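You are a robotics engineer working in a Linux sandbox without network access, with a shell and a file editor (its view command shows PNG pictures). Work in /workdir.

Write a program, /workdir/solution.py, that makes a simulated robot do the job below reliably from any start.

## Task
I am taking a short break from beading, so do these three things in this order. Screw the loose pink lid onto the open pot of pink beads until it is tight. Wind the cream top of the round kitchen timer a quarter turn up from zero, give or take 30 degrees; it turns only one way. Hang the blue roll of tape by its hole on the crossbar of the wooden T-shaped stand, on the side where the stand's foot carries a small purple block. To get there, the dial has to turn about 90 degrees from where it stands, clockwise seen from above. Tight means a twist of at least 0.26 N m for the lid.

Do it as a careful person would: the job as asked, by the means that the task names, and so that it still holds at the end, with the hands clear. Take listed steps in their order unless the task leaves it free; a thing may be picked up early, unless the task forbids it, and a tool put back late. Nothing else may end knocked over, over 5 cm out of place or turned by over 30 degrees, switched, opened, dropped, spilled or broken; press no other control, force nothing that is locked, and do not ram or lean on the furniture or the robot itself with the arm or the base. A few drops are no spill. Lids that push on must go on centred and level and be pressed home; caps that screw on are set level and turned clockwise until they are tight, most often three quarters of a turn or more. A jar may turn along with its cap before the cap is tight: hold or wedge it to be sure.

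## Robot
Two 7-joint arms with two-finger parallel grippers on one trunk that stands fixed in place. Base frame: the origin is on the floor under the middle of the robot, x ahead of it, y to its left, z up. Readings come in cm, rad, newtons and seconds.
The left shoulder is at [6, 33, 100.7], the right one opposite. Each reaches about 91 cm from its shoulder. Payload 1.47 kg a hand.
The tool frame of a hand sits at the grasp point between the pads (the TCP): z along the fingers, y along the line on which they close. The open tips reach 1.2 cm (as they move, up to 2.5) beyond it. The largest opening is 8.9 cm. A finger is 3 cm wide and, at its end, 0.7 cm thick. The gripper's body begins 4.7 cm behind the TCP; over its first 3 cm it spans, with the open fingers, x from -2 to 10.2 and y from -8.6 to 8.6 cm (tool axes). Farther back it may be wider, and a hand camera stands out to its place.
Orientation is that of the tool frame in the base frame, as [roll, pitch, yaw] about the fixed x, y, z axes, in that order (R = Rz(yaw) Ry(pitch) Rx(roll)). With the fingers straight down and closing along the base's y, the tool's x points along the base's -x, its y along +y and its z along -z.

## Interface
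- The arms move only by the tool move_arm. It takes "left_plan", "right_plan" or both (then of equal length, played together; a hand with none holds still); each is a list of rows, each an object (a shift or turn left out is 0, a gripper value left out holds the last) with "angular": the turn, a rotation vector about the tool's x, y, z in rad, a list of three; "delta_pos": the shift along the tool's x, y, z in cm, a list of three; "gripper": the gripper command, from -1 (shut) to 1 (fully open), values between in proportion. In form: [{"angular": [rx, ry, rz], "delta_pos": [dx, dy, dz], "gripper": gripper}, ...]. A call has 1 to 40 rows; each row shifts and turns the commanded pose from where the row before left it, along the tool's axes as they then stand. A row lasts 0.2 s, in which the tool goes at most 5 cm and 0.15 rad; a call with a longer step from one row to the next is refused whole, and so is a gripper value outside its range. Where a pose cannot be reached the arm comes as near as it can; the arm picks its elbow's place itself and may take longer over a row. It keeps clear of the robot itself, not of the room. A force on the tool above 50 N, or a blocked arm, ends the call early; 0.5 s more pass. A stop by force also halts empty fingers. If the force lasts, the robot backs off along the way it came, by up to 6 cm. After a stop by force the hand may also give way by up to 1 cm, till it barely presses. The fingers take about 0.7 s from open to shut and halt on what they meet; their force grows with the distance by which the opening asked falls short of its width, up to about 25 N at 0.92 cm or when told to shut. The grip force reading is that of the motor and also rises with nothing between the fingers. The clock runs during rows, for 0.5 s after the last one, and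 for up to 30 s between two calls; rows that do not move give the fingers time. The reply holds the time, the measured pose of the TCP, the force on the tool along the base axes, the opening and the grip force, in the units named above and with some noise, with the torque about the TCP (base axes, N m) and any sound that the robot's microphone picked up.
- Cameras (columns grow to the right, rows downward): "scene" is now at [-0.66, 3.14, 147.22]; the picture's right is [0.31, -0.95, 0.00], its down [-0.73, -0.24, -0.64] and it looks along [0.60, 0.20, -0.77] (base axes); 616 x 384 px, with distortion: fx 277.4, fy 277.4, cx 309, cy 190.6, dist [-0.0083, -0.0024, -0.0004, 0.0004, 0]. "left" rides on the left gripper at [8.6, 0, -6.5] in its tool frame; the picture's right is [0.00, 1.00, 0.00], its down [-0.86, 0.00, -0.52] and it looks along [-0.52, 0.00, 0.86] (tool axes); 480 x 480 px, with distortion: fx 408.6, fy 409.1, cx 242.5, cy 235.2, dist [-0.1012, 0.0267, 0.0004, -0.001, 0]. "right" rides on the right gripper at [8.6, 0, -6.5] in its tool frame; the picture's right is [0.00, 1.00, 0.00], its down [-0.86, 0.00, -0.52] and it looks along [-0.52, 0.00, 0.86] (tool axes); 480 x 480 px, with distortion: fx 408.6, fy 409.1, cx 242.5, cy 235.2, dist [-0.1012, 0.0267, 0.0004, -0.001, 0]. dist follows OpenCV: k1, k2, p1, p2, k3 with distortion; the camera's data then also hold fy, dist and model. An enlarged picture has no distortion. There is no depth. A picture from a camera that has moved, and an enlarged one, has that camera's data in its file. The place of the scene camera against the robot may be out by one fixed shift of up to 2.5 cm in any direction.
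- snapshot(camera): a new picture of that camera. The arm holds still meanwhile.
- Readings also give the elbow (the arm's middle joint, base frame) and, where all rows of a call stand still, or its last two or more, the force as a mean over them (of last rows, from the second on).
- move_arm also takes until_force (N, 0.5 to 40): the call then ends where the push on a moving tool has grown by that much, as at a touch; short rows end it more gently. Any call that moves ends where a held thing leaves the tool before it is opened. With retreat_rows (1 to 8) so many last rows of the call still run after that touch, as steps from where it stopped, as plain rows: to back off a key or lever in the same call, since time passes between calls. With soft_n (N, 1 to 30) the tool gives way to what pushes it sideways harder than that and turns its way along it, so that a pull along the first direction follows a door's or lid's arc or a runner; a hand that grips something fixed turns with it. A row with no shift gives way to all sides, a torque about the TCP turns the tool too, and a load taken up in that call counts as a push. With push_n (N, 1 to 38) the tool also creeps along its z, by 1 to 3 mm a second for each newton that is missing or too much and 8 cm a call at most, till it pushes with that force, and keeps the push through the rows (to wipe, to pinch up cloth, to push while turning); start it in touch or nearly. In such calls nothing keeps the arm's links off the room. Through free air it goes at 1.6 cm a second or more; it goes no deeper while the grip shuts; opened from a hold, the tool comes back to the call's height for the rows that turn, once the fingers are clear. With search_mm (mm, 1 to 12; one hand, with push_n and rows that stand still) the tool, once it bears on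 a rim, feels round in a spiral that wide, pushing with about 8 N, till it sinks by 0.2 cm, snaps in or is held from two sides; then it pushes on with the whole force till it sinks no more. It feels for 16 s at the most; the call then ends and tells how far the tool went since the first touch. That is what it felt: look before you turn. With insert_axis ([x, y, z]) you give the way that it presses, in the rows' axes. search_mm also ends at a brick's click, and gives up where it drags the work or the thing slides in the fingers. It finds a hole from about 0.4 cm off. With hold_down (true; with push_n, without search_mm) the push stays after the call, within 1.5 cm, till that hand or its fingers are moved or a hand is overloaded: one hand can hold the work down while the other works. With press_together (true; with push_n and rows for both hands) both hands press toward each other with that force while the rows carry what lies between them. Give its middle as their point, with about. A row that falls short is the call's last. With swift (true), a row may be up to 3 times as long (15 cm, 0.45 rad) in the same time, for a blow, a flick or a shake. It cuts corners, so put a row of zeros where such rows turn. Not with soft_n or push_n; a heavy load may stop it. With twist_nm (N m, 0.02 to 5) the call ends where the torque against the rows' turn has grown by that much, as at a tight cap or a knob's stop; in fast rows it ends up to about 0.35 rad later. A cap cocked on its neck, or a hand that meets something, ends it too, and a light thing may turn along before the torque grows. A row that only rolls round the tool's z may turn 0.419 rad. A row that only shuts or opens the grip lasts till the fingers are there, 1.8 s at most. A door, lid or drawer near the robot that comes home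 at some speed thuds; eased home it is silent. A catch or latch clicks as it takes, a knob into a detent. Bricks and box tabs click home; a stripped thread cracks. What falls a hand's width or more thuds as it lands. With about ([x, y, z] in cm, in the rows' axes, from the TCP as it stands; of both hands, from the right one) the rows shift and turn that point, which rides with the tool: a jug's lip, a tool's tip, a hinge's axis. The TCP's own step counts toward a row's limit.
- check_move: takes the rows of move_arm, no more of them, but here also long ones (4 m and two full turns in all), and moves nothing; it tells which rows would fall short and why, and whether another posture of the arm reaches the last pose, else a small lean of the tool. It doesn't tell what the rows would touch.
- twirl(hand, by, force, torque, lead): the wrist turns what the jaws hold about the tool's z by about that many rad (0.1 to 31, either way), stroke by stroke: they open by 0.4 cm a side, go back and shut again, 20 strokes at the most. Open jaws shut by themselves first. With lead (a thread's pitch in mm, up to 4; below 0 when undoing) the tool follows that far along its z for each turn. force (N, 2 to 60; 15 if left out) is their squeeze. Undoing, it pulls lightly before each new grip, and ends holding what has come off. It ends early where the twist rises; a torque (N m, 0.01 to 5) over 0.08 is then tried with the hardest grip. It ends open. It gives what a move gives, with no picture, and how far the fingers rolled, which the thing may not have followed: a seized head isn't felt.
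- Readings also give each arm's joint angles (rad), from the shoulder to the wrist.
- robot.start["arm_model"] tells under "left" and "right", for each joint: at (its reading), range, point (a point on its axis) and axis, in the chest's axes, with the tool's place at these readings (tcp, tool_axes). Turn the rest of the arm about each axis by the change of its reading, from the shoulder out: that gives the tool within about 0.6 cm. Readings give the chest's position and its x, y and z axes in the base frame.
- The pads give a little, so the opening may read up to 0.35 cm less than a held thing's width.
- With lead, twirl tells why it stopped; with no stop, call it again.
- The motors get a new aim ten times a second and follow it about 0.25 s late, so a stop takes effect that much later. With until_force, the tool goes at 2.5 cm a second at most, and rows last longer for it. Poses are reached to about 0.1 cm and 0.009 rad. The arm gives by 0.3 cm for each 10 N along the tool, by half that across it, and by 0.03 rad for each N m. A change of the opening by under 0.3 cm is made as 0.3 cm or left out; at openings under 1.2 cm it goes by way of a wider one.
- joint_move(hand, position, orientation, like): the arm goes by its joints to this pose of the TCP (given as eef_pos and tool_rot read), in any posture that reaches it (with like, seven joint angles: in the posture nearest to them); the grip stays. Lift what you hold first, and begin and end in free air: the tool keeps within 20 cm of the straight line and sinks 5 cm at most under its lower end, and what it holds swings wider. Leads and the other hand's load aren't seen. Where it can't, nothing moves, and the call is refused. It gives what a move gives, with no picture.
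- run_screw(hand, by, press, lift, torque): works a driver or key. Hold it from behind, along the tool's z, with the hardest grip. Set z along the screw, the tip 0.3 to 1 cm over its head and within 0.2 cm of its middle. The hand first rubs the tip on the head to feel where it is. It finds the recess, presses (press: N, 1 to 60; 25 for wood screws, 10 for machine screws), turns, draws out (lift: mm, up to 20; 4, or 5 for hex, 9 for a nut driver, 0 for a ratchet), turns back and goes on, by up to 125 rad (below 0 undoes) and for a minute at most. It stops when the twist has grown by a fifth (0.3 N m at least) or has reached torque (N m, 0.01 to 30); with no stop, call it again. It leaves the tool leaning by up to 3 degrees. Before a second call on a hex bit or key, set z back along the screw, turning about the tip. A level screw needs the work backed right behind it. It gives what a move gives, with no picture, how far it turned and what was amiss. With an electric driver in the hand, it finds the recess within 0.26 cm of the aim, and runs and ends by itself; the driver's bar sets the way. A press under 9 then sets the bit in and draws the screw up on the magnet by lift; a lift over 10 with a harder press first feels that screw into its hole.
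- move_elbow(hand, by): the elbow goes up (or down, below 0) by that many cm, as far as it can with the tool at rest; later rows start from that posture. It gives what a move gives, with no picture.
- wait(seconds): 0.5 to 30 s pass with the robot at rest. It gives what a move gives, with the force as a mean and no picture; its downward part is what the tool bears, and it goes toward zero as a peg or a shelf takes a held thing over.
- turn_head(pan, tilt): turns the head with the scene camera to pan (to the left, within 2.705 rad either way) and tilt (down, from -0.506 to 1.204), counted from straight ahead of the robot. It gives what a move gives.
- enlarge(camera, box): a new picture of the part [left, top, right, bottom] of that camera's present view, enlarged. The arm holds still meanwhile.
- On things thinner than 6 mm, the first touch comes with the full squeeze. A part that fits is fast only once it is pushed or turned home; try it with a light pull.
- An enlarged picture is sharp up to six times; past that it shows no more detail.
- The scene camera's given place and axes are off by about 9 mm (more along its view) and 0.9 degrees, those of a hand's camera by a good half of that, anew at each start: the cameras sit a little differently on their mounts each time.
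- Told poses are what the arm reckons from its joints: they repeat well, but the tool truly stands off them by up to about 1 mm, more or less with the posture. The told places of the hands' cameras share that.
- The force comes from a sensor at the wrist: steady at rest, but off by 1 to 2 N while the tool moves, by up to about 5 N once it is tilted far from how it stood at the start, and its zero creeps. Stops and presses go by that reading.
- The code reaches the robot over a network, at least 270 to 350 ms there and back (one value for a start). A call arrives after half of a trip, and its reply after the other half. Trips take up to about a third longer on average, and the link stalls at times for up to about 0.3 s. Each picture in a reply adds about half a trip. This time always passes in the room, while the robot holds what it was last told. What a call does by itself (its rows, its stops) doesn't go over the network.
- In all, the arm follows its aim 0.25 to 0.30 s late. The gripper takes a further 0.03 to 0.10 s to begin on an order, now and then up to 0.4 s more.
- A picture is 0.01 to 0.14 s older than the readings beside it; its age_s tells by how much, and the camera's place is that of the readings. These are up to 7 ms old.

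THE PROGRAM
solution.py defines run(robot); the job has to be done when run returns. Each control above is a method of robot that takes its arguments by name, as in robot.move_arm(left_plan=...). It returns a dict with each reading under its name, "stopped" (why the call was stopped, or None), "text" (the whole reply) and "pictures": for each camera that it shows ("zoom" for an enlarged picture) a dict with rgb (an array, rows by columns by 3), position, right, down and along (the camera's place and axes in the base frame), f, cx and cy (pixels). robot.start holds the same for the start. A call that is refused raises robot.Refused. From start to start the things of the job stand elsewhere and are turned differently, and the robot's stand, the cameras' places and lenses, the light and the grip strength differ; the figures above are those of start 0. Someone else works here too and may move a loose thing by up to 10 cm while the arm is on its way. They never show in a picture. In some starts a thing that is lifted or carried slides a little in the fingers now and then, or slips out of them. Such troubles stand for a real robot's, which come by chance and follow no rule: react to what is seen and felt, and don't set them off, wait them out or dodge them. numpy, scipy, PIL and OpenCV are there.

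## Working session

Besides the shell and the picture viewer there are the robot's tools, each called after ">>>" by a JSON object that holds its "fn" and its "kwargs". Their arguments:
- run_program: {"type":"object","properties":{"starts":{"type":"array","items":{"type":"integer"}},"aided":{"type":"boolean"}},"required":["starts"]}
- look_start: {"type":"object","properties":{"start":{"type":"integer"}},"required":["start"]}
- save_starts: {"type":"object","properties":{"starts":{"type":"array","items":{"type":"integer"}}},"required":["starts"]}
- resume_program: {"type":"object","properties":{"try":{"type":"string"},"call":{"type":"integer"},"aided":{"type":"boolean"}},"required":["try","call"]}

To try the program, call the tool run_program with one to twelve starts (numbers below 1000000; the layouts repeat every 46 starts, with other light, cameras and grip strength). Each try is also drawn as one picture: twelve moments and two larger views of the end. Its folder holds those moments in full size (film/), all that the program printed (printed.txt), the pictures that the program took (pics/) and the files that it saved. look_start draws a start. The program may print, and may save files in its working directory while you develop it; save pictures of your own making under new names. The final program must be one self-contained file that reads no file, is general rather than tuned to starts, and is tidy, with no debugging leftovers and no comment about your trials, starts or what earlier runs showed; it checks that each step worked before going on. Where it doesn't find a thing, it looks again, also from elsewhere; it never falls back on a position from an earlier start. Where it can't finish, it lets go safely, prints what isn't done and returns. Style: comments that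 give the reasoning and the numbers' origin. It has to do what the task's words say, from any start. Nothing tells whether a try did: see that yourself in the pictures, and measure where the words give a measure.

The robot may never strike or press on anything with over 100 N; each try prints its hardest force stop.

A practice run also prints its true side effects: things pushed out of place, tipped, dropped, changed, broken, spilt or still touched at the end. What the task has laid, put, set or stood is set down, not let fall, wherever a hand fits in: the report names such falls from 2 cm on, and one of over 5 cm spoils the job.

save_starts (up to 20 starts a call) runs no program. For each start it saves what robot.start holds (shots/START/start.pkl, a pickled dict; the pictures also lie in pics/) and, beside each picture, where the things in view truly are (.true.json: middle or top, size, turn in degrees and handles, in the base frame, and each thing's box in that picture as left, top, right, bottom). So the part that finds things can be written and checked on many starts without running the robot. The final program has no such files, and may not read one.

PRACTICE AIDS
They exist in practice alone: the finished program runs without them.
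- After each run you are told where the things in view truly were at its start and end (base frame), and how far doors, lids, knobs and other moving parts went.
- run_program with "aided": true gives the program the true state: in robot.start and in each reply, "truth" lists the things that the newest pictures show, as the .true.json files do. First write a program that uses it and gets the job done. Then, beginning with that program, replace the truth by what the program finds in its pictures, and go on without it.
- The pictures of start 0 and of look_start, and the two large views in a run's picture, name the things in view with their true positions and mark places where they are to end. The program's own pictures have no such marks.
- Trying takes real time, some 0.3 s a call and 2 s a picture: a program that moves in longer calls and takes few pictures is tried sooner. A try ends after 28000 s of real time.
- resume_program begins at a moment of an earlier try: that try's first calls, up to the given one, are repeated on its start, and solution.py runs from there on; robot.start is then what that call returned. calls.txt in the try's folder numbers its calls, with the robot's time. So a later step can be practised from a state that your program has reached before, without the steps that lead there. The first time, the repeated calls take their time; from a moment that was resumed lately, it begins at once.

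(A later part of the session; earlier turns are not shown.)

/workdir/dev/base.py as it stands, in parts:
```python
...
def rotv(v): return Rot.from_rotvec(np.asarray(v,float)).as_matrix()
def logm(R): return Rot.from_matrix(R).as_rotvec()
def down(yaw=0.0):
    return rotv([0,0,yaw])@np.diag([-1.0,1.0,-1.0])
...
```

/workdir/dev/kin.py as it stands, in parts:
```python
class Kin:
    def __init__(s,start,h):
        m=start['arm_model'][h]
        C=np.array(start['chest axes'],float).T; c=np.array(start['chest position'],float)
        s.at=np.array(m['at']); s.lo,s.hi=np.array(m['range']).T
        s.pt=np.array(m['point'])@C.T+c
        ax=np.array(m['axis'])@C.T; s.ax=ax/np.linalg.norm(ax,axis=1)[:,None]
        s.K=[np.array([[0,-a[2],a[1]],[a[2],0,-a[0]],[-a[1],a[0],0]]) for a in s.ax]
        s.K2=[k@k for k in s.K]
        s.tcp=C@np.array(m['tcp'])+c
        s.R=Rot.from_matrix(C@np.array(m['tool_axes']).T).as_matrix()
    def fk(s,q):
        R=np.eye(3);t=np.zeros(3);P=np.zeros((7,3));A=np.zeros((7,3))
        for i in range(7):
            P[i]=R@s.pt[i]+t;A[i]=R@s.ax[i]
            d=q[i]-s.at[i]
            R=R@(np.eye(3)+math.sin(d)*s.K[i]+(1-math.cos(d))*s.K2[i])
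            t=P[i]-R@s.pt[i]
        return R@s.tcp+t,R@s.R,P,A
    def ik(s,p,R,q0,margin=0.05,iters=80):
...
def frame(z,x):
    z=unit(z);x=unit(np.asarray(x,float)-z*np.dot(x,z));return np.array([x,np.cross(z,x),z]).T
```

>>> {"fn": "run_program", "kwargs": {"starts": [0,3,14,19], "aided": true}}

```text
start 0: the program ran to its end; ended at 17 s after 10 calls; force stops 0; side effects: none; picture: runs/014_start0/film.png
truly, at the start (base frame, cm): pink bead pot middle [56.8, -11.0, 78.0], turned -99.0 degrees; dial middle [78.0, -23.6, 79.8], turned to 0.0 degrees (shut 0.0, open 355.0); masking tape middle [55.3, 37.9, 76.2], turned 43.0 degrees; stand's bar top [70.7, 18.2, 92.8], turned -126.0 degrees; lid middle [58.0, -20.0, 75.6], turned -90.0 degrees
truly, at the end (base frame, cm): pink bead pot middle [56.8, -11.0, 78.0], turned -99.0 degrees; dial middle [78.0, -23.6, 79.8], turned to 0.0 degrees (shut 0.0, open 355.0); masking tape middle [55.3, 37.9, 76.2], turned 43.0 degrees; stand's bar top [70.7, 18.2, 92.8], turned -126.0 degrees
truly, parts that move: dial turns from 0 (shut) to 355 (open) degrees: 0 at the start, 0 to 0 on the way, 0 at the end

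start 3: the program ran to its end; ended at 16 s after 10 calls; force stops 0; side effects: none; picture: runs/014_start3/film.png
truly, at the start (base frame, cm): pink bead pot middle [43.9, -10.0, 78.0], turned 113.0 degrees; dial middle [70.1, -11.7, 79.8], turned to 0.0 degrees (shut 0.0, open 355.0); masking tape middle [33.9, 32.2, 76.2], turned -3.0 degrees; stand's bar top [37.2, 1.7, 92.8], turned -128.0 degrees; bracelet stand middle [40.3, 5.7, 85.1], turned -128.0 degrees; loom base middle [39.9, 2.4, 76.8], turned -128.0 degrees; lid middle [33.0, -30.0, 75.6], turned -90.0 degrees; loose blue loom band middle [49.4, -22.1, 75.1]; loose blue loom band middle [49.9, -26.0, 75.1]; loose blue loom band middle [51.5, -20.0, 75.1]; loose blue loom band middle [51.8, -21.9, 75.2]; loose blue loom band middle [51.7, -26.1, 75.1]; loose blue loom band middle [52.5, -23.8, 75.1]; loose blue loom band middle [53.1, -22.9, 75.1]; loom hook middle [58.8, -4.2, 75.3], turned 48.0 degrees; loose pink loom band middle [57.9, -22.9, 75.1]
truly, at the end (base frame, cm): pink bead pot middle [43.9, -10.0, 78.0], turned 113.0 degrees; dial middle [70.1, -11.7, 79.8], turned to 0.0 degrees (shut 0.0, open 355.0); masking tape middle [33.9, 32.2, 76.2], turned -3.0 degrees; stand's bar top [37.2, 1.7, 92.8], turned -128.0 degrees; kitchen scale tare button middle [51.4, 59.5, 76.9], slid to -0.0 (shut 0.0, open 0.2)
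truly, parts that move: dial turns from 0 (shut) to 355 (open) degrees: 0 at the start, 0 to 0 on the way, 0 at the end; kitchen scale tare button slides from 0 (shut) to 2 (open) mm: -0 at the start, -0 to -0 on the way, -0 at the end

start 14: the program ran to its end; ended at 15 s after 10 calls; force stops 0; side effects: none; picture: runs/014_start14/film.png
truly, at the start (base frame, cm): pink bead pot middle [53.2, -11.6, 78.0], turned -41.0 degrees; dial middle [75.6, 12.9, 79.8], turned to 0.0 degrees (shut 0.0, open 355.0); masking tape middle [45.5, 16.5, 76.2], turned 8.0 degrees; stand's bar top [58.9, 17.6, 92.8], turned 86.0 degrees; bracelet stand middle [58.6, 12.6, 85.1], turned 86.0 degrees; lid middle [53.0, -25.0, 75.6], turned -90.0 degrees; loom base middle [57.1, 15.5, 76.8], turned 86.0 degrees; loose blue loom band middle [69.4, -17.2, 75.1]; loose blue loom band middle [69.9, -21.0, 75.1]; loose blue loom band middle [71.5, -15.0, 75.1]; loose blue loom band middle [71.8, -16.9, 75.2]; loose blue loom band middle [71.7, -21.1, 75.1]; loose blue loom band middle [72.5, -18.8, 75.1]; loose blue loom band middle [73.1, -17.9, 75.1]; kitchen timer middle [75.6, 12.9, 76.7], turned 71.0 degrees; tool drawer middle [59.2, -23.0, 65.1], slid to 0.0 (shut 0.0, open 28.0)
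truly, at the end (base frame, cm): pink bead pot middle [53.2, -11.6, 78.0], turned -41.0 degrees; dial middle [75.6, 12.9, 79.8], turned to 0.0 degrees (shut 0.0, open 355.0); masking tape middle [45.5, 16.5, 76.2], turned 8.0 degrees; stand's bar top [58.9, 17.6, 92.8], turned 86.0 degrees
truly, parts that move: dial turns from 0 (shut) to 355 (open) degrees: 0 at the start, 0 to 0 on the way, 0 at the end; tool drawer slides from 0 (shut) to 280 (open) mm: 0 at the start, 0 to 0 on the way, 0 at the end

start 19: the program ran to its end; ended at 17 s after 10 calls; force stops 0; side effects: none; picture: runs/014_start19/film.png
truly, at the start (base frame, cm): pink bead pot middle [56.5, -38.7, 78.0], turned -18.0 degrees; dial middle [77.7, -26.4, 79.8], turned to 0.0 degrees (shut 0.0, open 355.0); masking tape middle [52.0, 26.2, 76.2], turned 168.0 degrees; stand's bar top [58.4, 2.8, 92.8], turned 88.0 degrees; bracelet stand middle [58.2, -2.2, 85.1], turned 88.0 degrees; loom base middle [56.6, 0.7, 76.8], turned 88.0 degrees; lid middle [58.0, -25.0, 75.6], turned -90.0 degrees; loose blue loom band middle [74.4, -17.2, 75.1]; loose blue loom band middle [76.5, -15.0, 75.1]; loose blue loom band middle [74.9, -21.0, 75.1]; loom hook middle [83.8, 0.8, 75.3], turned 48.0 degrees; kitchen timer middle [77.7, -26.4, 76.7], turned 80.0 degrees
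truly, at the end (base frame, cm): pink bead pot middle [56.5, -38.7, 78.0], turned -18.0 degrees; dial middle [77.7, -26.4, 79.8], turned to 0.0 degrees (shut 0.0, open 355.0); masking tape middle [52.0, 26.2, 76.2], turned 168.0 degrees; stand's bar top [58.4, 2.8, 92.8], turned 88.0 degrees
truly, parts that move: dial turns from 0 (shut) to 355 (open) degrees: 0 at the start, 0 to 0 on the way, 0 at the end
```

```bash
cd /workdir; cat runs/014_start0/log.txt; ls runs/014_start0/pics; python3 - <<'E'
import cv2,numpy as np,glob,pickle
s=pickle.load(open('shots/0/start.pkl','rb'))
for h in ('left','right'):
    m=s['arm_model'][h]
    for k,v in m.items(): print(h,k,v)
rows=[]
for st in (3,14,19):
    fs=sorted(glob.glob(f'runs/014_start{st}/pics/*.png'))[3:]
    rows.append(np.hstack([cv2.imread(f)[:384] for f in fs[-3:]]))
cv2.imwrite('pics/a.png',np.vstack(rows))
E
```

```text
left [1.058, -0.466, -0.386, 2.009, -0.169, 1.569, -2.433]
left [0.702, -0.744, -0.665, 2.046, -0.435, 1.707, -2.428]
left [0.269, -0.791, -0.777, 1.986, -0.529, 1.751, -1.984] [-10.58, 41.39, 124.02] [24.06, 62.06, 112.05]
right [1.042, -0.436, -0.37, 1.99, -0.154, 1.56, -2.436]
right [0.682, -0.73, -0.66, 2.044, -0.424, 1.703, -2.442]
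right [0.248, -0.782, -0.77, 1.993, -0.522, 1.742, -1.995] [-10.49, -40.9, 124.11] [23.98, -61.97, 111.93]
000_left.json
000_left.png
000_right.json
000_right.png
000_scene.json
000_scene.png
010_scene.json
010_scene.png
011_zoom.json
011_zoom.png
012_zoom.json
012_zoom.png
left at [1.05837, -0.46391, -0.38572, 1.99735, -0.16912, 1.57848, -2.43316]
left range [[-3.05433, 3.05433], [-2.02458, 2.05949], [-3.05433, 3.05433], [-0.05236, 3.15905], [-3.05433, 3.05433], [-1.65806, 3.10669], [-3.05433, 3.05433]]
left point [[6.0, 33.0, 0.0], [6.0, 33.0, 0.0], [-0.43, 44.43, 26.2], [3.43, 41.6, 28.38], [30.23, 20.34, 36.27], [30.23, 20.34, 36.27], [36.0, 15.39, 26.57]]
left axis [[0.0, 0.0, -1.0], [0.8715, 0.4903, 0.0], [0.2194, -0.39, -0.8943], [0.6425, 0.7476, -0.1683], [-0.7592, 0.6508, -0.0073], [0.6509, 0.7592, 0.0], [0.0003, -0.0002, 1.0]]
left slides [False, False, False, False, False, False, False]
left tcp [36.0, 15.4, 11.59]
left tool_axes [[-1.0, 0.0003, 0.0003], [0.0003, 1.0, 0.0002], [-0.0003, 0.0002, -1.0]]
right at [1.04144, -0.44, -0.37193, 2.01062, -0.15603, 1.54357, -2.43526]
right range [[-3.05433, 3.05433], [-2.02458, 2.05949], [-3.05433, 3.05433], [-0.05236, 3.15905], [-3.05433, 3.05433], [-1.65806, 3.10669], [-3.05433, 3.05433]]
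right point [[6.0, -33.0, 0.0], [6.0, -33.0, 0.0], [-0.3, -43.77, 26.51], [3.58, -40.92, 28.59], [30.56, -19.48, 35.35], [30.56, -19.48, 35.35], [36.35, -14.55, 25.66]]
right axis [[0.0, 0.0, 1.0], [-0.8631, 0.505, 0.0], [-0.2151, -0.3676, 0.9048], [-0.638, 0.7543, 0.1548], [0.7606, 0.6487, -0.0262], [-0.6489, 0.7609, -0.0005], [0.0011, 0.0003, -1.0]]
right slides [False, False, False, False, False, False, False]
right tcp [36.37, -14.54, 10.68]
right tool_axes [[-1.0, 0.0002, -0.0011], [0.0002, 1.0, 0.0003], [0.0011, 0.0003, -1.0]]
```

View /workdir/pics/a.png

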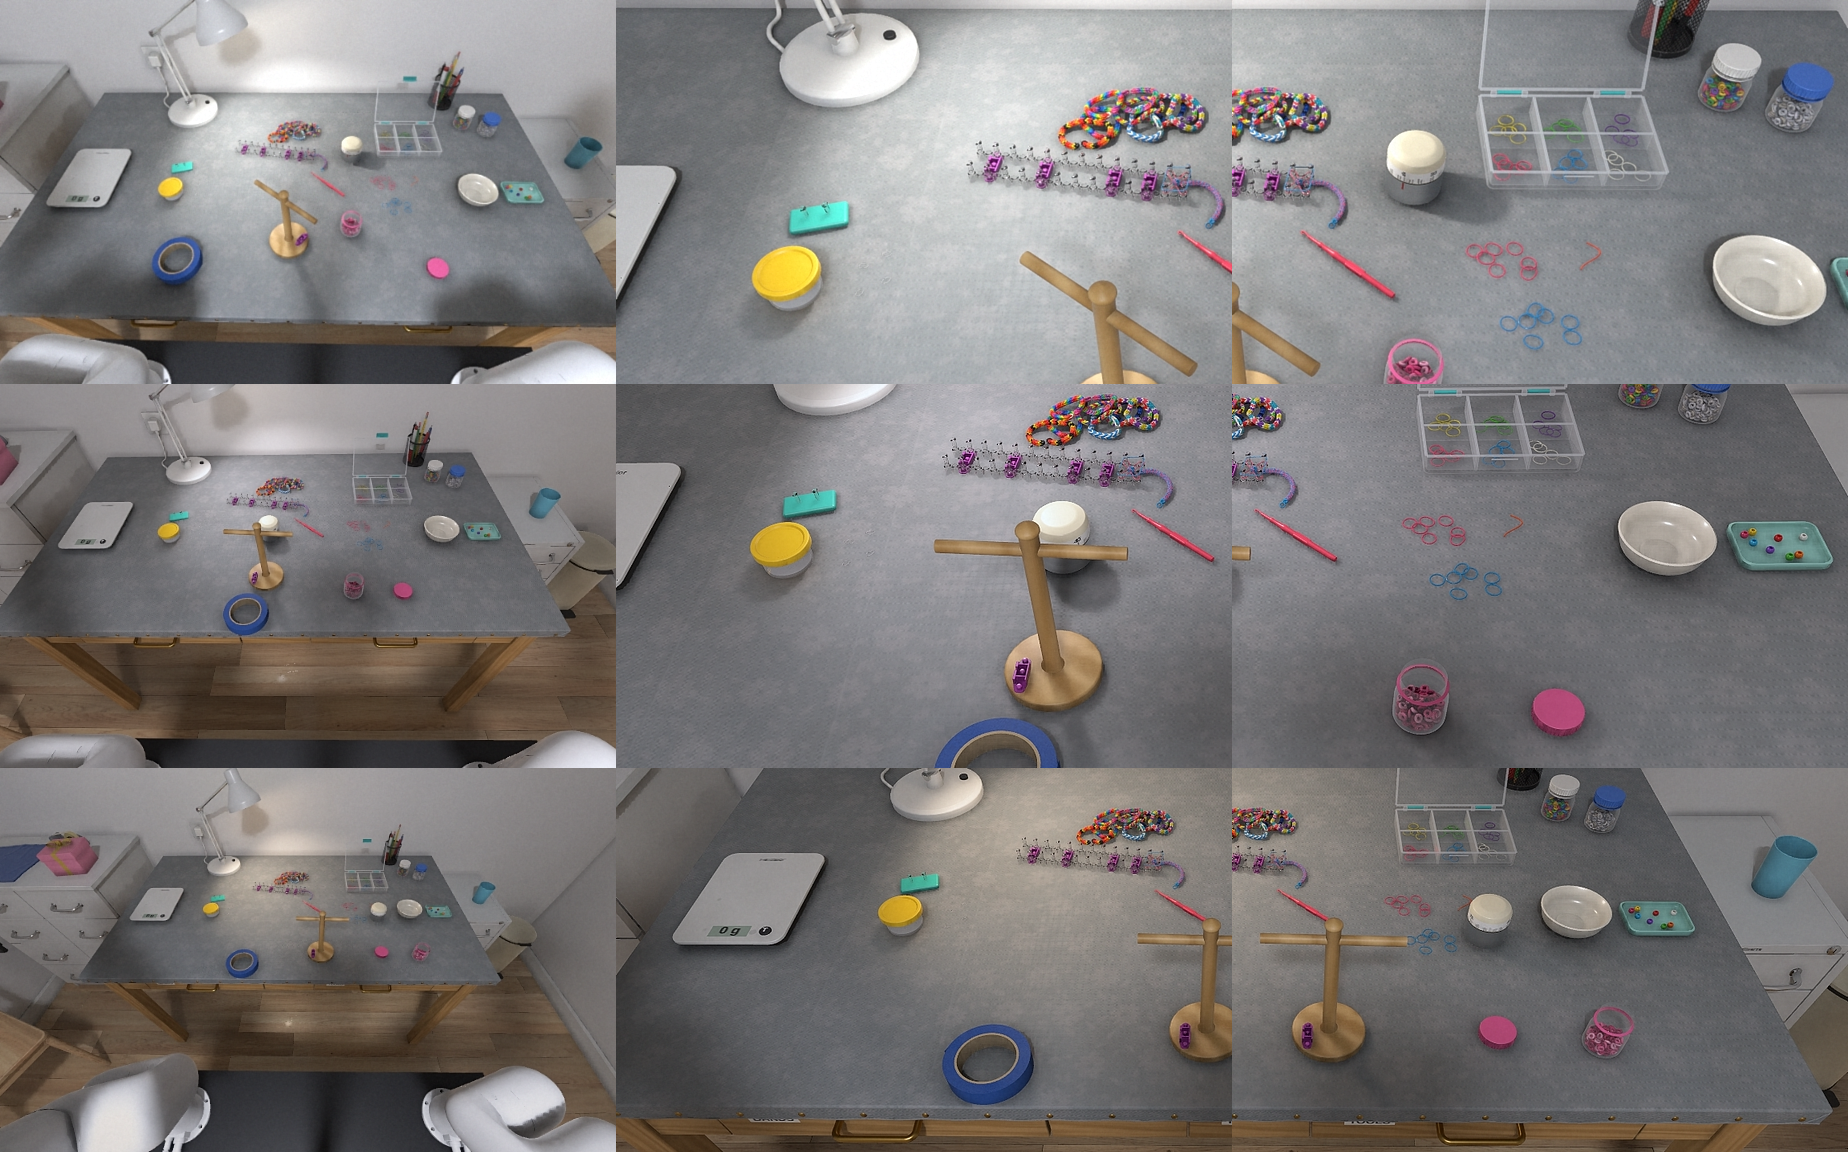

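```bash
cd /workdir
python3 - <<'E'
import pickle,numpy as np
exec(open('dev/base.py').read()); exec(open('dev/kin.py').read())
s=pickle.load(open('shots/0/start.pkl','rb'))
K=Kin(s,'left'); q=np.array([1.058, -0.466, -0.386, 2.009, -0.169, 1.569, -2.433])
for p1,R1 in (([36,45,112],down(0.6)),([24,62,112],down(1.6))):
    p0,R0,_,_=K.fk(q); w=logm(R0.T@R1)
    for f in np.linspace(0,1,20): q=K.ik(p0+f*(np.array(p1)-p0),R0@rotv(w*f),q)
    print(np.round(q,3))
E
```

```text
[ 0.704 -0.743 -0.668  2.045 -0.437  1.708 -2.428]
[ 0.278 -0.799 -0.777  1.987 -0.537  1.757 -1.975]
```

```bash
mkdir -p /workdir/src && cd /workdir && cat > src/a_geo.py <<'E'
"""Close the bead pot, wind the kitchen timer and hang up the roll of tape.

The head camera finds the things and the hand cameras measure them from close by, in both
cases by fitting a model of the thing to the picture.  Grasps are chosen by playing many
candidate routes through a model of the arm and keeping the one with the most room.
Lengths are in cm, angles in rad, and a pose is a 4 x 4 matrix in the base frame.
"""
import itertools
import math
from dataclasses import dataclass

import cv2
import numpy as np
from scipy import ndimage, optimize
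from scipy.spatial.transform import Rotation

DEG = math.pi / 180
UP = np.array([0.0, 0.0, 1.0])

# Sizes of the things, as measured on them.  Heights count from the table top.
TABLE = 75.0
POT_RADIUS, POT_HEIGHT = 2.6, 6.0
LID_RADIUS, LID_HEIGHT = 2.45, 1.2
LID_LOOSE, LID_TIGHT = 5.4, 5.1           # the lid's lower edge: set on the neck, screwed home
TIMER_RADIUS, TIMER_BASE, TIMER_HEIGHT = 3.1, 3.4, 6.2
TAPE_RADIUS, TAPE_HOLE, TAPE_WIDTH = 5.6, 3.8, 2.5
FOOT_RADIUS, FOOT_HEIGHT = 5.0, 1.3
POST_RADIUS, POST_HEIGHT = 1.0, 20.3
BAR_RADIUS, BAR_REACH, BAR_HEIGHT = 0.6, 8.5, 17.2

FULL_GAP = 8.9
FINGER_WIDTH = 3.0


class Unfinished(Exception):
    """An attempt at a step has failed; the message says how."""


# --------------------------------------------------------------------------- geometry
# All helpers take single values or stacks of them, so that candidates go through at once.

def vec(x, y, z):
    return np.stack(np.broadcast_arrays(x, y, z), -1).astype(float)


def level(heading):
    """The level unit vector that points along a heading."""
    return vec(np.cos(heading), np.sin(heading), 0)


def heading_of(v):
    return np.arctan2(v[..., 1], v[..., 0])


def length(v):
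    return np.linalg.norm(v, axis=-1)


def unit(v):
    return v / np.maximum(length(v), 1e-9)[..., None]


def shift(v):
    v = np.asarray(v, float)
    T = np.tile(np.eye(4), v.shape[:-1] + (1, 1))
    T[..., :3, 3] = v
    return T


def turn(rotvec):
    w = np.asarray(rotvec, float)
    T = shift(np.zeros_like(w))
    T[..., :3, :3] = Rotation.from_rotvec(w.reshape(-1, 3)).as_matrix().reshape(w.shape + (3,))
    return T


def rotvec_of(T):
    R = T[..., :3, :3]
    return Rotation.from_matrix(R.reshape(-1, 3, 3)).as_rotvec().reshape(R.shape[:-1])


def inverse(T):
    return np.linalg.inv(T)


def origin(T):
    return T[..., :3, 3]


def carry(T, points):
    """Points given in the frame T, in the base frame."""
    return points @ np.swapaxes(T[..., :3, :3], -1, -2) + origin(T)[..., None, :]


def backed(T, distance):
    return T @ shift(vec(0, 0, -np.asarray(distance)))


def raised(T, height):
    return shift(vec(0, 0, height)) @ T


def swung(T, centre, angle):
    """T turned about the vertical through centre, anticlockwise seen from above."""
    return shift(centre) @ turn(vec(0, 0, angle)) @ shift(-centre) @ T


def hand_pose(point, heading, lean=0.0, reach=0.0):
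    """A tool pose with point lying reach beyond the TCP.

    The camera's side of the hand faces along heading.  At lean 0 the fingers point down; a
    positive lean tips the hand over to the camera's side, about the line on which it closes.
    """
    tipped = turn(vec(0, lean, 0)) @ np.diag([1.0, -1.0, -1.0, 1.0])
    return backed(shift(point) @ turn(vec(0, 0, heading)) @ tipped, reach)


def between(A, B, fraction):
    """The pose part of the way from A to B, along a straight line and the shortest turn."""
    T = A @ turn(fraction * rotvec_of(inverse(A) @ B))
    T[..., :3, 3] = origin(A) + fraction * (origin(B) - origin(A))
    return T


def steps_needed(A, B, step, angle):
    far = np.max(length(origin(B) - origin(A))) / step
    return max(1, math.ceil(max(far, np.max(length(rotvec_of(inverse(A) @ B))) / angle)))


def route_of(*poses):
    """Stacks of poses, one for each waypoint, as an array [candidate, waypoint, 4, 4]."""
    return np.stack(np.broadcast_arrays(*poses), -3).reshape(-1, len(poses), 4, 4)


def options(*choices):
    """Every combination of the choices, as one array for each of them."""
    return [np.array(column) for column in zip(*itertools.product(*choices))]


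def ring(radius, height, count):
    return radius * level(np.arange(count) * 2 * math.pi / count) + height * UP


E
cat > src/b_arm.py <<'E'
# --------------------------------------------------------------------------- the arm

def tip_reach(gap):
    """How far the finger tips stand beyond the TCP: 1.2 cm when open, 2.5 cm near shut.

    Each finger swings on a 5.5 cm link that stands 3.55 cm outward when the hand is open.
    """
    outward = 3.55 - (FULL_GAP - gap) / 2
    return 1.2 + math.sqrt(5.5 ** 2 - outward ** 2) - math.sqrt(5.5 ** 2 - 3.55 ** 2)


FINGER_BALLS = 18


def hand_balls(gap):
    """Balls (x, y, z, radius) in the tool frame that cover the hand, the fingers first."""
    tip, side = tip_reach(gap), gap / 2
    balls = [(x, s * (side + thick), tip - back, 0.7) for s in (1, -1) for x in (-0.9, 0, 0.9)
             for back, thick in ((0.6, 0.35), (1.7, 0.65), (2.9, 0.65))]
    for s in (1, -1):
        balls += [(0, s * (side + 1.6), tip - 4.3, 1.5), (0, s * (side + 2.7), tip - 6.0, 1.5),
                  (0, s * (side + 3.7), tip - 7.7, 1.5), (0, s * (side + 0.3), tip - 5.7, 1.5),
                  (0, s * 2.8, -7.3, 2.7), (0, s * 2.1, -10.5, 3.4), (0, s * 1.5, -14.0, 4.1)]
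    balls += [(0, 0, -7.3, 2.7), (0, -1, -17.5, 4.7), (0, 0, -21.5, 4.7), (0, 0, -25.5, 4.9)]
    balls += [(9.2, 0, -8.65, 2.3), (6.0, 0, -11.0, 1.9), (-4.1, 0, -10.0, 2.3)]  # camera, mounts
    return np.array(balls)


class Arm:
    """Kinematics and bulk of one arm, for stacks of postures."""

    def __init__(self, start, side):
        model = start["arm_model"][side]
        chest = shift(start["chest position"])
        chest[:3, :3] = np.array(start["chest axes"]).T
        self.at = np.array(model["at"])
        self.low, self.high = np.array(model["range"]).T
        self.points = carry(chest, np.array(model["point"]))
        self.axes = unit(np.array(model["axis"]) @ chest[:3, :3].T)
        self.tool = chest @ shift(model["tcp"]) @ turn(
            Rotation.from_matrix(np.array(model["tool_axes"]).T).as_rotvec())
        self.twists = np.zeros((7, 4, 4))
        self.twists[:, :3, :3] = np.cross(np.eye(3), self.axes[:, None])
        self.twists[:, :3, 3] = np.cross(self.points, self.axes)
        self.shoulder, _, upper, elbow, wrist = self.points[:5]
        corner = wrist - (wrist - elbow) @ self.axes[4] * self.axes[4]
        self.upper_arm = np.array([(self.shoulder + upper) / 2, upper, elbow])
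        self.forearm = corner + np.linspace(0, 1, 6)[:, None] * (wrist - corner)

    def links(self, q):
        """How each link has moved from the model's posture, [posture, link, 4, 4]."""
        d = (q - self.at)[..., None, None]
        T = np.eye(4) + np.sin(d) * self.twists + (1 - np.cos(d)) * (self.twists @ self.twists)
        for i in range(1, 7):
            T[:, i] = T[:, i - 1] @ T[:, i]
        return T

    def pose(self, q):
        return self.links(q)[:, 6] @ self.tool

    def solve(self, q, goal, rounds):
        """Postures at goal by the least joint motion from q, which is how the robot follows
        rows too, and whether each got there."""
        for remaining in range(rounds, -1, -1):
            T = self.links(q)
            tool = T[:, 6] @ self.tool
            # 30 cm, a link's length, weighs as much as 1 rad.
            error = np.concatenate([(origin(goal) - origin(tool)) / 30,
                                    rotvec_of(goal @ inverse(tool))], -1)
            arrived = length(error) < 0.004
            if not remaining or arrived.all():
                return q, arrived
            axes = np.einsum("nijk,ik->nij", T[..., :3, :3], self.axes)
            points = np.einsum("nijk,ik->nij", T[..., :3, :3], self.points) + origin(T)
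            Jt = np.concatenate([np.cross(axes, origin(tool)[:, None] - points) / 30, axes], -1)
            normal = np.swapaxes(Jt, 1, 2) @ Jt + 1e-3 * np.eye(6)
            step = (Jt @ np.linalg.solve(normal, error[..., None]))[..., 0]
            step /= np.maximum(1, np.abs(step).max(-1, keepdims=True) / 0.5)
            q = np.clip(q + step, self.low, self.high)

    def seeds(self, goal):
        """Elbow-up postures from which to solve for goal: the wrist bent either way and the
        elbow swung to either side, with the last joint turned to suit."""
        toward = (origin(backed(goal, 25.0)) - self.shoulder) * (1, 1, 0)
        pan = heading_of(toward) * np.sign(self.axes[0, 2])
        shapes = np.array([[0, 0.3, 0, 1.7, 0, 1.3, 0], [0, 0.5, 0, 1.4, 0, -0.7, 0],
                           [0.4, 0.5, -0.6, 1.8, 1.2, 1.2, 0], [-0.4, 0.5, 0.6, 1.8, -1.2, 1.2, 0],
                           [0.4, 0.5, -0.6, 1.8, -1.2, 1.2, 0], [-0.4, 0.5, 0.6, 1.8, 1.2, 1.2, 0]])
        q = np.repeat(shapes[None], len(goal), 0)
        q[..., 0] += pan[:, None]
        q = q.reshape(-1, 7)
        rest = inverse(self.pose(q)) @ np.repeat(goal, len(shapes), 0)
        roll = np.arctan2(rest[:, 1, 0] - rest[:, 0, 1], rest[:, 0, 0] + rest[:, 1, 1])
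        q[:, 6] = roll * np.sign(self.axes[6] @ self.tool[:3, 2])
        return np.clip(q, self.low, self.high), np.repeat(np.arange(len(goal)), len(shapes))

    def slack(self, q):
        """How far a posture is from a joint's stop, a stretched elbow (which is straight at
        2.75 rad) or a straight wrist, where small moves of the tool need large ones of joints."""
        stops = np.minimum(q - self.low, self.high - q).min(-1)
        return np.minimum(np.minimum(stops, 2.7 - q[:, 3]), np.abs(q[:, 5]))

    def balls(self, q, in_tool):
        """Centres and radii of the balls in_tool and of those that cover the links."""
        T = self.links(q)
        centres = [carry(T[:, 6] @ self.tool, in_tool[:, :3]),
                   carry(T[:, 3], self.forearm), carry(T[:, 2], self.upper_arm)]
        radii = np.r_[in_tool[:, 3], 6.0, 6.0, 6.0, 6.0, 6.5, 7.0, 7.0, 7.0, 7.0]
        return np.concatenate(centres, 1), radii


# --------------------------------------------------------------------------- planning

def to_segment(points, a, b):
    along = np.clip((points - a) @ (b - a) / ((b - a) @ (b - a)), 0, 1)
    return length(points - a - along[..., None] * (b - a))


def to_column(points, centre, radius, height):
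    """Distance to a cylinder that stands on the table."""
    side = length(points[..., :2] - centre[:2]) - radius
    top = points[..., 2] - TABLE - height
    return np.hypot(np.maximum(side, 0), np.maximum(top, 0)) + np.minimum(np.maximum(side, top), 0)


COLUMNS = {"pot": [(POT_RADIUS, LID_LOOSE + LID_HEIGHT)], "lid": [(LID_RADIUS, LID_HEIGHT)],
           "timer": [(TIMER_RADIUS, TIMER_HEIGHT)], "tape": [(TAPE_RADIUS, TAPE_WIDTH)],
           "stand": [(FOOT_RADIUS, FOOT_HEIGHT + 1.0), (POST_RADIUS, POST_HEIGHT)]}


@dataclass
class Room:
    """What a hand has to keep clear of.  Each thing's frame lies in the middle of its foot;
    the stand's x axis points along the half of the bar that is to take the tape."""
    things: dict
    table: object = None
    other_arm: tuple = None

    def without(self, *names):
        kept = {name: T for name, T in self.things.items() if name not in names}
        return Room(kept, self.table, self.other_arm)

    def clearance(self, centres, radii):
        """The least gap between each posture's balls and anything known."""
        nearest = np.full(centres.shape[:-1], 99.0)
        for name, T in self.things.items():
            for radius, height in COLUMNS[name]:
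                lifted = height + max(0.0, T[2, 3] - TABLE)
                nearest = np.minimum(nearest, to_column(centres, origin(T), radius, lifted))
        if "stand" in self.things:
            ends = carry(self.things["stand"], vec((-8.0, 8.0), 0, BAR_HEIGHT))
            nearest = np.minimum(nearest, to_segment(centres, *ends) - BAR_RADIUS - 0.1)
        # Trunk and head fit within 15 cm of the robot's middle.
        nearest = np.minimum(nearest, length(centres[..., :2]) - 15.0)
        if self.other_arm is not None:
            for centre, radius in zip(*self.other_arm):
                nearest = np.minimum(nearest, length(centres - centre) - radius)
        # Only the fingers work at the table top, where a millimetre or two is room enough.
        above = centres[..., 2] - TABLE + 1.5
        above[:, :FINGER_BALLS] += 1.5
        return (np.minimum(nearest, above) - radii).min(-1)

    def crowding(self, centres, radii):
        """How deep each posture dips toward clutter.  Its height is not known, so this is a
        cost and not a bar; trays, tubs and jars on a work table are mostly under 7 cm."""
        if self.table is None:
            return np.zeros(len(centres))
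        top = np.maximum(centres[..., 2] - TABLE - 7.0, 0)
        gap = np.hypot(self.table.to_clutter(centres), top) - radii
        return np.maximum(1.0 - gap[:, FINGER_BALLS:].min(-1), 0)


def play(arm, q, routes, room, balls):
    """Follow routes from the postures q.  Gives a penalty for each, infinite where the arm
    can't follow or would touch something, and the postures at their ends."""
    q, count = q.copy(), len(q)
    room_left, slack, crowding = np.full(count, 99.0), np.full(count, 9.0), np.zeros(count)
    live = np.arange(count)
    for leg in range(routes.shape[1]):
        A, B = routes[:, max(leg - 1, 0)], routes[:, leg]
        steps = steps_needed(A[live], B[live], 2.5, 0.2)
        for fraction in np.arange(1, steps + 1) / steps:
            q[live], arrived = arm.solve(q[live], between(A[live], B[live], fraction), 4)
            bulk = arm.balls(q[live], balls)
            room_left[live] = np.minimum(room_left[live], room.clearance(*bulk))
            crowding[live] = np.maximum(crowding[live], room.crowding(*bulk))
            slack[live] = np.minimum(slack[live], arm.slack(q[live]))
            live = live[arrived & (room_left[live] > 0.4) & (slack[live] > 0.12)]
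            if not len(live):
                return np.full(count, np.inf), q
    penalty = np.full(count, np.inf)
    penalty[live] = (np.maximum(3.0 - room_left, 0) ** 2 + 0.5 * crowding
                     + 20 * np.maximum(0.5 - slack, 0) ** 2)[live]
    return penalty, q


def postures(arm, goals):
    """The distinct postures that reach each of goals, and which goal each belongs to."""
    q, which = arm.seeds(goals)
    q, arrived = arm.solve(q, goals[which], 25)
    q, which = q[arrived], which[arrived]
    _, first = np.unique(np.c_[which, np.round(q / 0.7)], axis=0, return_index=True)
    return q[first], which[first]


def rate(arm, routes, room, balls):
    """For each route the least penalty with which it can be run, and the posture to start in."""
    penalty, start = np.full(len(routes), np.inf), np.zeros((len(routes), 7))
    q, which = postures(arm, routes[:, 0])
    if len(q):
        played, _ = play(arm, q, routes[which], room, balls)
        # An elbow near its usual place, over the line to the hand, is quickest to get to.
        played += 0.3 * q[:, 2] ** 2 + 0.05 * q[:, 4] ** 2
        for i in np.argsort(-played):
            penalty[which[i]], start[which[i]] = played[i], q[i]
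    return penalty, start


def joint_line(q0, q1):
    count = max(1, math.ceil(np.abs(q1 - q0).max() / 0.04))
    return q0 + np.arange(1, count + 1)[:, None] / count * (q1 - q0)


def joint_path(arm, q0, q1, room, balls):
    """Postures through which straight joint moves lead from q0 to q1 with room to spare.

    Tries the direct way, then ways through raised copies of both ends and their mixtures.
    """
    ends = np.array([q0, q1])
    bulk = arm.balls(ends, balls)
    needed = min(4.0, room.clearance(*bulk).min() - 0.3)
    floor = min(TABLE + 22.0, (bulk[0][..., 2] - bulk[1]).min() - 1.0)

    def free(path):
        q = np.concatenate([joint_line(a, b) for a, b in zip([q0] + path, path)])
        centres, radii = arm.balls(q, balls)
        # Away from its two ends the path keeps over all that could stand on a table.
        away = np.min([length(centres[:, 0] - end[0]) for end in bulk[0]], 0)
        lowest = (centres[..., 2] - radii).min(-1)
        return (room.clearance(centres, radii).min() > needed and
                (lowest > np.minimum(floor + np.maximum(away - 12, 0), TABLE + 22.0)).all())

    def lifted(q, by):
        return q - np.array([0, by, 0, 0, 0, 0, 0]) * np.sign(math.cos(q[2]) + 0.7)

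    ways = [[q1]]
    for by in (0.2, 0.4, 0.7):
        high0, high1 = lifted(q0, by), lifted(q1, by)
        ways += [[high1, q1], [high0, q1], [lifted((q0 + q1) / 2, by), q1], [high0, high1, q1],
                 [high0, np.r_[high0[:4], q1[4:]], high1, q1],
                 [high0, np.r_[high1[:4], q0[4:]], high1, q1]]
    for path in ways:
        if all((q >= arm.low).all() and (q <= arm.high).all() for q in path) and free(path):
            return path
    raise Unfinished("found no free way for the arm")


E
cat > dev/lay.py <<'E'
import json,pickle,math,numpy as np
def layout(s):
    T={}
    for c in ('scene','left','right'):
        for t in json.load(open(f'/workdir/shots/{s}/pics/000_{c}.true.json'))['things']:
            if t['name']=='lid' and abs(t['size'][0]-4.9)>0.3: continue
            T[t['name']]=t
    o={}
    o['pot']=T['pink bead pot']['centre'][:2]; o['timer']=T['dial']['centre'][:2]; o['tape']=T['masking tape']['centre'][:2]
    o['lid']=T['lid']['centre'][:2] if 'lid' in T else [58,-25]
    if "stand's bar" in T:
        b=T["stand's bar"]; a=math.radians(b['yaw']); o['stand']=[b['top'][0]-5*math.cos(a),b['top'][1]-5*math.sin(a),a]
    else:
        b=T['bracelet stand']; o['stand']=b['centre'][:2]+[math.radians(b['yaw'])]
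    return o
def start(s): return pickle.load(open(f'/workdir/shots/{s}/start.pkl','rb'))
E
cat > src/e_tapeplan.py <<'E'
HANG_AT = 4.8        # from the post: well clear of the bar's end, yet over the 5 cm foot
PICK_GAP, RELEASE_GAP = 5.6, 3.8
TAPE_BALLS = np.c_[ring(4.7, TAPE_WIDTH / 2, 16), np.full(16, 1.3)]


def wall_grasp(side, lean):
    """The tool's pose in the tape's frame when it holds the wall on the tape's x axis.

    One finger goes into the hole, where its two edges meet the wall along a chord.  A leaning
    finger makes a longer chord, and its lowest corner stays 0.4 cm over the table.
    """
    sin, cos = np.abs(np.sin(lean)), np.cos(lean)
    tip_height = 0.4 + FINGER_WIDTH / 2 * sin
    ahead = FINGER_WIDTH / 2 * cos
    behind = FINGER_WIDTH / 2 / cos + (TAPE_WIDTH - tip_height) * sin / cos
    inner = np.sqrt(TAPE_HOLE ** 2 - ((ahead + behind) / 2) ** 2)
    along = -side * np.sign(lean) * (behind - ahead) / 2
    tip = vec((inner + TAPE_RADIUS) / 2, along, tip_height)
    return hand_pose(tip, side * math.pi / 2, lean, tip_reach(2.2))


def hanging_ways():
    """Ways to present the tape to the bar, as turns in the stand's frame, and their costs.

    The hand may be on either face of the tape and anywhere round it.  As the hole is six
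    times as wide as the bar, the tape may also be askew, which gives the arm more reach.
    """
    askew = [(0.0, 0.0)] + [(a * DEG, b * 45 * DEG) for a in (14, 27) for b in range(8)]
    face, clock, askew = options((1, -1), np.arange(12) * 30 * DEG, askew)
    amount, way = askew.T
    ways = (turn(vec(0, amount * np.cos(way), amount * np.sin(way)))
            @ turn(vec(0, face * math.pi / 2, 0)) @ turn(vec(0, 0, clock)))
    return ways, (amount / (16 * DEG)) ** 2


def hanging_route(stand, ways, grasp):
    """Tool poses: before the bar's end, threaded on, lowered onto the bar, drawn out, away."""
    normal = ways[..., :3, 2]
    pitch = np.abs(normal[..., 2])
    sag = TAPE_HOLE * np.sqrt(1 - pitch ** 2) - TAPE_WIDTH / 2 * pitch - BAR_RADIUS

    def at(distance, drop):
        middle = shift(vec(distance, 0, BAR_HEIGHT - drop))
        return stand @ middle @ ways @ shift(-TAPE_WIDTH / 2 * UP) @ grasp

    skew = TAPE_RADIUS * length(normal[..., 1:])
    lowered = at(HANG_AT, sag)
    drawn = shift(3.2 * normal @ stand[:3, :3].T) @ lowered
    return route_of(at(BAR_REACH + 3.0 + skew, 0.0), at(HANG_AT, 0.0), lowered, drawn,
                    backed(drawn, 6.0))


def with_tape(grasp):
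    held = np.c_[carry(inverse(grasp), TAPE_BALLS[:, :3]), TAPE_BALLS[:, 3]]
    return np.r_[hand_balls(2.2), held]


def over_to(A, B):
    """Waypoints that take the held tape from A to B over everything on the table."""
    height = TABLE + POST_HEIGHT + 4.0
    mid = between(A, B, 0.5)
    return raised(A, np.maximum(TABLE + 13.0 - A[..., 2, 3], 0)), mid, B
E
cat > dev/t3.py <<'E'
import sys,time
sys.path.insert(0,'/workdir/dev')
import lay
for f in ('a_geo','b_arm','e_tapeplan'): exec(open(f'/workdir/src/{f}.py').read())
st=lay.start(0); arm=Arm(st,'left')
print(arm.pose(np.array([st['left_joint angles']]))[0].round(2))
ways,cost=hanging_ways()
for s in range(20):
    L=lay.layout(s); t0=time.time()
    stand=shift([*L['stand'][:2],TABLE])@turn([0,0,L['stand'][2]])
    room=Room({'stand':stand,**{k:shift([*L[k],TABLE]) for k in ('pot','timer')}})
    out=[]
    for lean in (0,-20,-35,20,35):
        best=(np.inf,)
        for side in (1,-1):
            g=wall_grasp(side,lean*DEG)
            r=hanging_route(stand,ways,g)
            p1,q=rate(arm,r[:,:2],room,with_tape(g))
            ok=np.where(np.isfinite(p1))[0]
            if not len(ok): continue
            q1,_=arm.solve(q[ok],r[ok,1],8)
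            p2,_=play(arm,q1,r[ok,1:],room,hand_balls(RELEASE_GAP))
            tot=p1[ok]+p2+cost[ok]; i=np.argmin(tot)
            if tot[i]<best[0]: best=(round(tot[i],1),round(p1[ok][i],1),round(p2[i],1),round(cost[ok][i],1))
        out.append('%d:%s'%(lean,'/'.join(str(x) for x in best)))
    print(s,np.round(L['stand'][:2]),round(L['stand'][2]/DEG),' '.join(out),round(time.time()-t0,1),flush=True)
E
timeout 550 python3 dev/t3.py
```

```text
[[ -1.    -0.     0.    36.03]
 [ -0.     1.    -0.    15.41]
 [ -0.    -0.    -1.   112.29]
 [  0.     0.     0.     1.  ]]
0 [74. 22.] -126 0:inf -20:11.3/3.1/5.3/2.8 -35:10.7/4.0/5.9/0.8 20:11.1/2.8/5.4/2.8 35:10.7/4.0/5.9/0.8 4.1
1 [74. 21.] 81 0:inf -20:10.9/3.2/4.8/2.8 -35:10.5/2.5/5.1/2.8 20:11.8/3.2/5.8/2.8 35:10.4/2.4/5.1/2.8 4.0
2 [56.  7.] 135 0:inf -20:10.9/3.2/4.8/2.8 -35:10.4/2.4/5.1/2.8 20:10.9/3.2/4.8/2.8 35:10.4/2.4/5.1/2.8 4.0
3 [40.  6.] -128 0:inf -20:inf -35:inf 20:inf 35:inf 3.7
4 [78. 17.] -149 0:inf -20:11.7/3.2/5.7/2.8 -35:10.8/2.5/5.5/2.8 20:11.7/3.2/5.7/2.8 35:10.8/2.5/5.5/2.8 4.0
5 [68. 14.] 58 0:inf -20:10.8/3.1/4.8/2.8 -35:10.4/2.4/5.1/2.8 20:11.3/3.2/5.3/2.8 35:10.6/4.0/5.8/0.8 3.5
6 [79. 15.] 173 0:inf -20:10.8/3.1/4.9/2.8 -35:10.4/2.4/5.1/2.8 20:10.8/3.1/4.9/2.8 35:10.4/2.4/5.1/2.8 4.1
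7 [61.  8.] -36 0:inf -20:11.8/3.2/5.7/2.8 -35:10.9/2.4/5.7/2.8 20:11.1/3.2/5.1/2.8 35:10.9/2.4/5.7/2.8 3.6
8 [63. 13.] -168 0:inf -20:10.8/3.2/4.8/2.8 -35:10.4/2.4/5.2/2.8 20:10.8/3.2/4.8/2.8 35:10.4/2.4/5.2/2.8 4.4
9 [58. 10.] 120 0:inf -20:10.8/3.1/4.8/2.8 -35:10.3/2.3/5.2/2.8 20:10.8/3.1/4.8/2.8 35:10.3/2.3/5.2/2.8 5.1
10 [69.  6.] -9 0:inf -20:11.8/3.4/5.6/2.8 -35:11.0/2.4/5.7/2.8 20:11.3/3.3/5.1/2.8 35:11.0/2.4/5.7/2.8 3.8
11 [79. 14.] 100 0:inf -20:10.8/3.1/4.9/2.8 -35:10.4/2.3/5.2/2.8 20:10.8/3.1/4.9/2.8 35:10.4/2.3/5.2/2.8 4.5
12 [74. 18.] -34 0:inf -20:11.9/3.4/5.6/2.8 -35:11.5/3.0/5.6/2.8 20:11.3/3.3/5.1/2.8 35:11.1/2.5/5.8/2.8 3.7
13 [75.  8.] 4 0:inf -20:11.9/3.4/5.6/2.8 -35:11.0/2.4/5.7/2.8 20:11.3/3.3/5.1/2.8 35:11.2/2.5/5.8/2.8 3.7
14 [59. 13.] 86 0:inf -20:12.1/3.6/5.6/2.8 -35:11.9/4.7/6.5/0.8 20:11.5/3.8/4.9/2.8 35:11.5/3.0/5.7/2.8 5.3
15 [76. 22.] 95 0:inf -20:10.9/3.2/4.8/2.8 -35:10.4/2.4/5.1/2.8 20:10.8/3.1/4.9/2.8 35:10.4/2.4/5.1/2.8 4.3
16 [82. 25.] -84 0:inf -20:11.6/3.2/5.6/2.8 -35:10.4/2.4/5.1/2.8 20:10.6/2.9/4.9/2.8 35:10.6/2.3/5.5/2.8 3.6
17 [78. 19.] 141 0:inf -20:10.8/3.1/4.8/2.8 -35:10.3/2.3/5.1/2.8 20:10.8/3.1/4.8/2.8 35:10.3/2.3/5.1/2.8 4.5
18 [76. 17.] 79 0:inf -20:10.9/3.2/4.8/2.8 -35:10.5/2.5/5.1/2.8 20:11.8/3.2/5.7/2.8 35:10.4/2.4/5.1/2.8 3.7
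19 [58. -2.] 88 0:inf -20:12.4/4.7/4.8/2.8 -35:10.8/2.5/5.4/2.8 20:12.5/4.0/5.7/2.8 35:11.7/3.0/5.9/2.8 4.5
```

```bash
cd /workdir && python3 - <<'E'
s=open('src/b_arm.py').read()
old=s[s.index("    for s in (1, -1):\n        balls += [(0, s * (side + 1.6)"):s.index("    balls += [(0, 0, -7.3, 2.7)")]
new='''    for s in (1, -1):
        balls += [(x, s * (side + out), tip - back, 1.0) for x in (-0.7, 0.7)
                  for back, out in ((4.5, 1.0), (6.0, 2.4), (7.6, 3.9))]  # the finger's links
        balls += [(0, s * 2.8, -7.3, 2.7), (0, s * 2.1, -10.5, 3.4), (0, s * 1.5, -14.0, 4.1)]
'''
open('src/b_arm.py','w').write(s.replace(old,new))
s=open('src/e_tapeplan.py').read()
s=s.replace("HANG_AT = 4.8 ","HANG_AT = 5.5 ").replace("5.6, 3.8\n","5.6, 3.5\n").replace("np.c_[ring(4.7, TAPE_WIDTH / 2, 16), np.full(16, 1.3)]","np.c_[np.r_[ring(4.7, 0.7, 16), ring(4.7, 1.8, 16)], np.full(32, 0.95)]")
old=s[s.index("    def at(distance, drop):"):s.index("def with_tape")]
new='''    def at(distance, drop, aside):
        middle = shift(vec(distance, 0, BAR_HEIGHT - drop))
        return stand @ middle @ ways @ shift(vec(aside, 0, -TAPE_WIDTH / 2)) @ grasp

    skew = TAPE_RADIUS * length(normal[..., 1:])
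    lowered = at(HANG_AT, sag, 0)
    drawn = shift(3.2 * normal @ stand[:3, :3].T) @ lowered
    return route_of(at(BAR_REACH + 3.0 + skew, 0, 0.6), at(HANG_AT, 0, 0.6), lowered, drawn,
                    backed(drawn, 6.0))


'''
open('src/e_tapeplan.py','w').write(s.replace(old,new))
E
cat > dev/t3.py <<'E'
import sys,time
sys.path.insert(0,'/workdir/dev')
import lay
for f in ('a_geo','b_arm','e_tapeplan'): exec(open(f'/workdir/src/{f}.py').read())
st=lay.start(0); arm=Arm(st,'left')
ways,cost=hanging_ways()
for s in (0,1,3,6,7,10,13,14,16,19):
    L=lay.layout(s); t0=time.time()
    stand=shift([*L['stand'][:2],TABLE])@turn([0,0,L['stand'][2]])
    room=Room({'stand':stand,**{k:shift([*L[k],TABLE]) for k in ('pot','timer')}})
    out=[]
    for lean in (0,-20,-35,20,35):
        best=(np.inf,)
        for side in (1,-1):
            g=wall_grasp(side,lean*DEG)
            r=hanging_route(stand,ways,g)
            p1,q=rate(arm,r[:,:2],room,with_tape(g))
            ok=np.where(np.isfinite(p1))[0]
            if not len(ok): continue
            q1,_=arm.solve(q[ok],r[ok,1],8)
            p2,_=play(arm,q1,r[ok,1:],room,hand_balls(RELEASE_GAP))
            tot=p1[ok]+p2+cost[ok]; i=np.argmin(tot); j=ok[i]
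            if tot[i]<best[0]: best=(round(tot[i],1),round(p1[j],1),round(p2[i],1),round(cost[j],1),'f%d'%(j//(12*17)),'h%.1f'%ways[j,2,0],'z%.1f'%r[j,0,2,2])
        out.append('%d:%s'%(lean,'/'.join(str(x) for x in best)))
    print(s,np.round(L['stand'][:2]),round(L['stand'][2]/DEG),' '.join(out),flush=True)
E
timeout 550 python3 dev/t3.py
```

```text
0 [74. 22.] -126 0:4.7/1.6/2.3/0.8/f0/h-0.5/z-0.0 -20:3.9/0.9/2.2/0.8/f0/h-0.5/z-0.1 -35:4.1/1.0/2.3/0.8/f0/h-0.5/z-0.4 20:3.9/0.9/2.2/0.8/f0/h-0.5/z-0.3 35:4.0/0.9/2.3/0.8/f0/h-0.5/z-0.5
1 [74. 21.] 81 0:4.6/1.5/2.3/0.8/f0/h-0.5/z-0.0 -20:3.8/0.8/2.2/0.8/f0/h-0.5/z-0.1 -35:3.9/0.9/2.3/0.8/f0/h-0.5/z-0.5 20:4.1/1.2/2.2/0.8/f0/h-0.5/z-0.1 35:4.1/1.0/2.3/0.8/f0/h-1.0/z0.1
3 [40.  6.] -128 0:inf -20:inf -35:9.7/2.2/4.6/2.8/f0/h-0.1/z-0.8 20:12.6/3.4/6.4/2.8/f1/h-0.8/z-0.4 35:9.7/2.3/4.6/2.8/f0/h-0.1/z-0.8
6 [79. 15.] 173 0:4.7/1.6/2.3/0.8/f0/h-0.5/z0.2 -20:3.8/0.8/2.2/0.8/f0/h-0.5/z-0.3 -35:3.9/0.9/2.3/0.8/f0/h-0.5/z-0.4 20:3.8/0.8/2.2/0.8/f0/h-0.5/z-0.3 35:3.9/0.9/2.3/0.8/f0/h-0.5/z-0.4
7 [61.  8.] -36 0:inf -20:7.8/1.6/3.4/2.8/f1/h-0.5/z-0.3 -35:7.3/1.5/2.9/2.8/f1/h-0.5/z-0.5 20:7.1/1.2/3.0/2.8/f1/h-0.9/z-0.2 35:7.3/1.5/2.9/2.8/f1/h-0.5/z-0.5
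10 [69.  6.] -9 0:inf -20:7.9/1.7/3.3/2.8/f1/h-0.5/z-0.3 -35:7.4/1.6/2.9/2.8/f1/h-0.5/z-0.5 20:7.2/1.4/3.0/2.8/f1/h-0.9/z-0.2 35:7.4/1.6/2.9/2.8/f1/h-0.5/z-0.5
13 [75.  8.] 4 0:inf -20:7.9/1.7/3.3/2.8/f1/h-0.5/z-0.3 -35:7.4/1.6/2.9/2.8/f1/h-0.5/z-0.5 20:7.3/1.4/3.0/2.8/f1/h-0.9/z-0.2 35:7.4/1.6/2.9/2.8/f1/h-0.5/z-0.5
14 [59. 13.] 86 0:4.5/1.4/2.3/0.8/f0/h-0.5/z0.2 -20:4.0/0.9/2.3/0.8/f0/h-0.5/z-0.1 -35:4.7/1.3/3.4/0.0/f0/h-0.5/z-0.5 20:4.3/1.2/2.3/0.8/f0/h-0.8/z-0.0 35:4.0/1.0/2.3/0.8/f0/h-0.5/z-0.5
16 [82. 25.] -84 0:inf -20:8.0/1.8/3.3/2.8/f1/h-0.5/z-0.3 -35:4.2/1.0/2.5/0.8/f0/h-0.9/z-0.3 20:7.0/1.3/2.9/2.8/f1/h-0.9/z-0.2 35:7.3/1.5/2.9/2.8/f0/h-0.5/z-0.5
19 [58. -2.] 88 0:4.5/1.4/2.3/0.8/f0/h-0.5/z0.2 -20:3.8/0.8/2.2/0.8/f0/h-0.5/z-0.1 -35:4.1/0.9/2.4/0.8/f0/h-0.5/z-0.4 20:3.8/0.8/2.2/0.8/f0/h-0.5/z-0.1 35:4.0/0.9/2.4/0.8/f0/h-0.5/z-0.4
```

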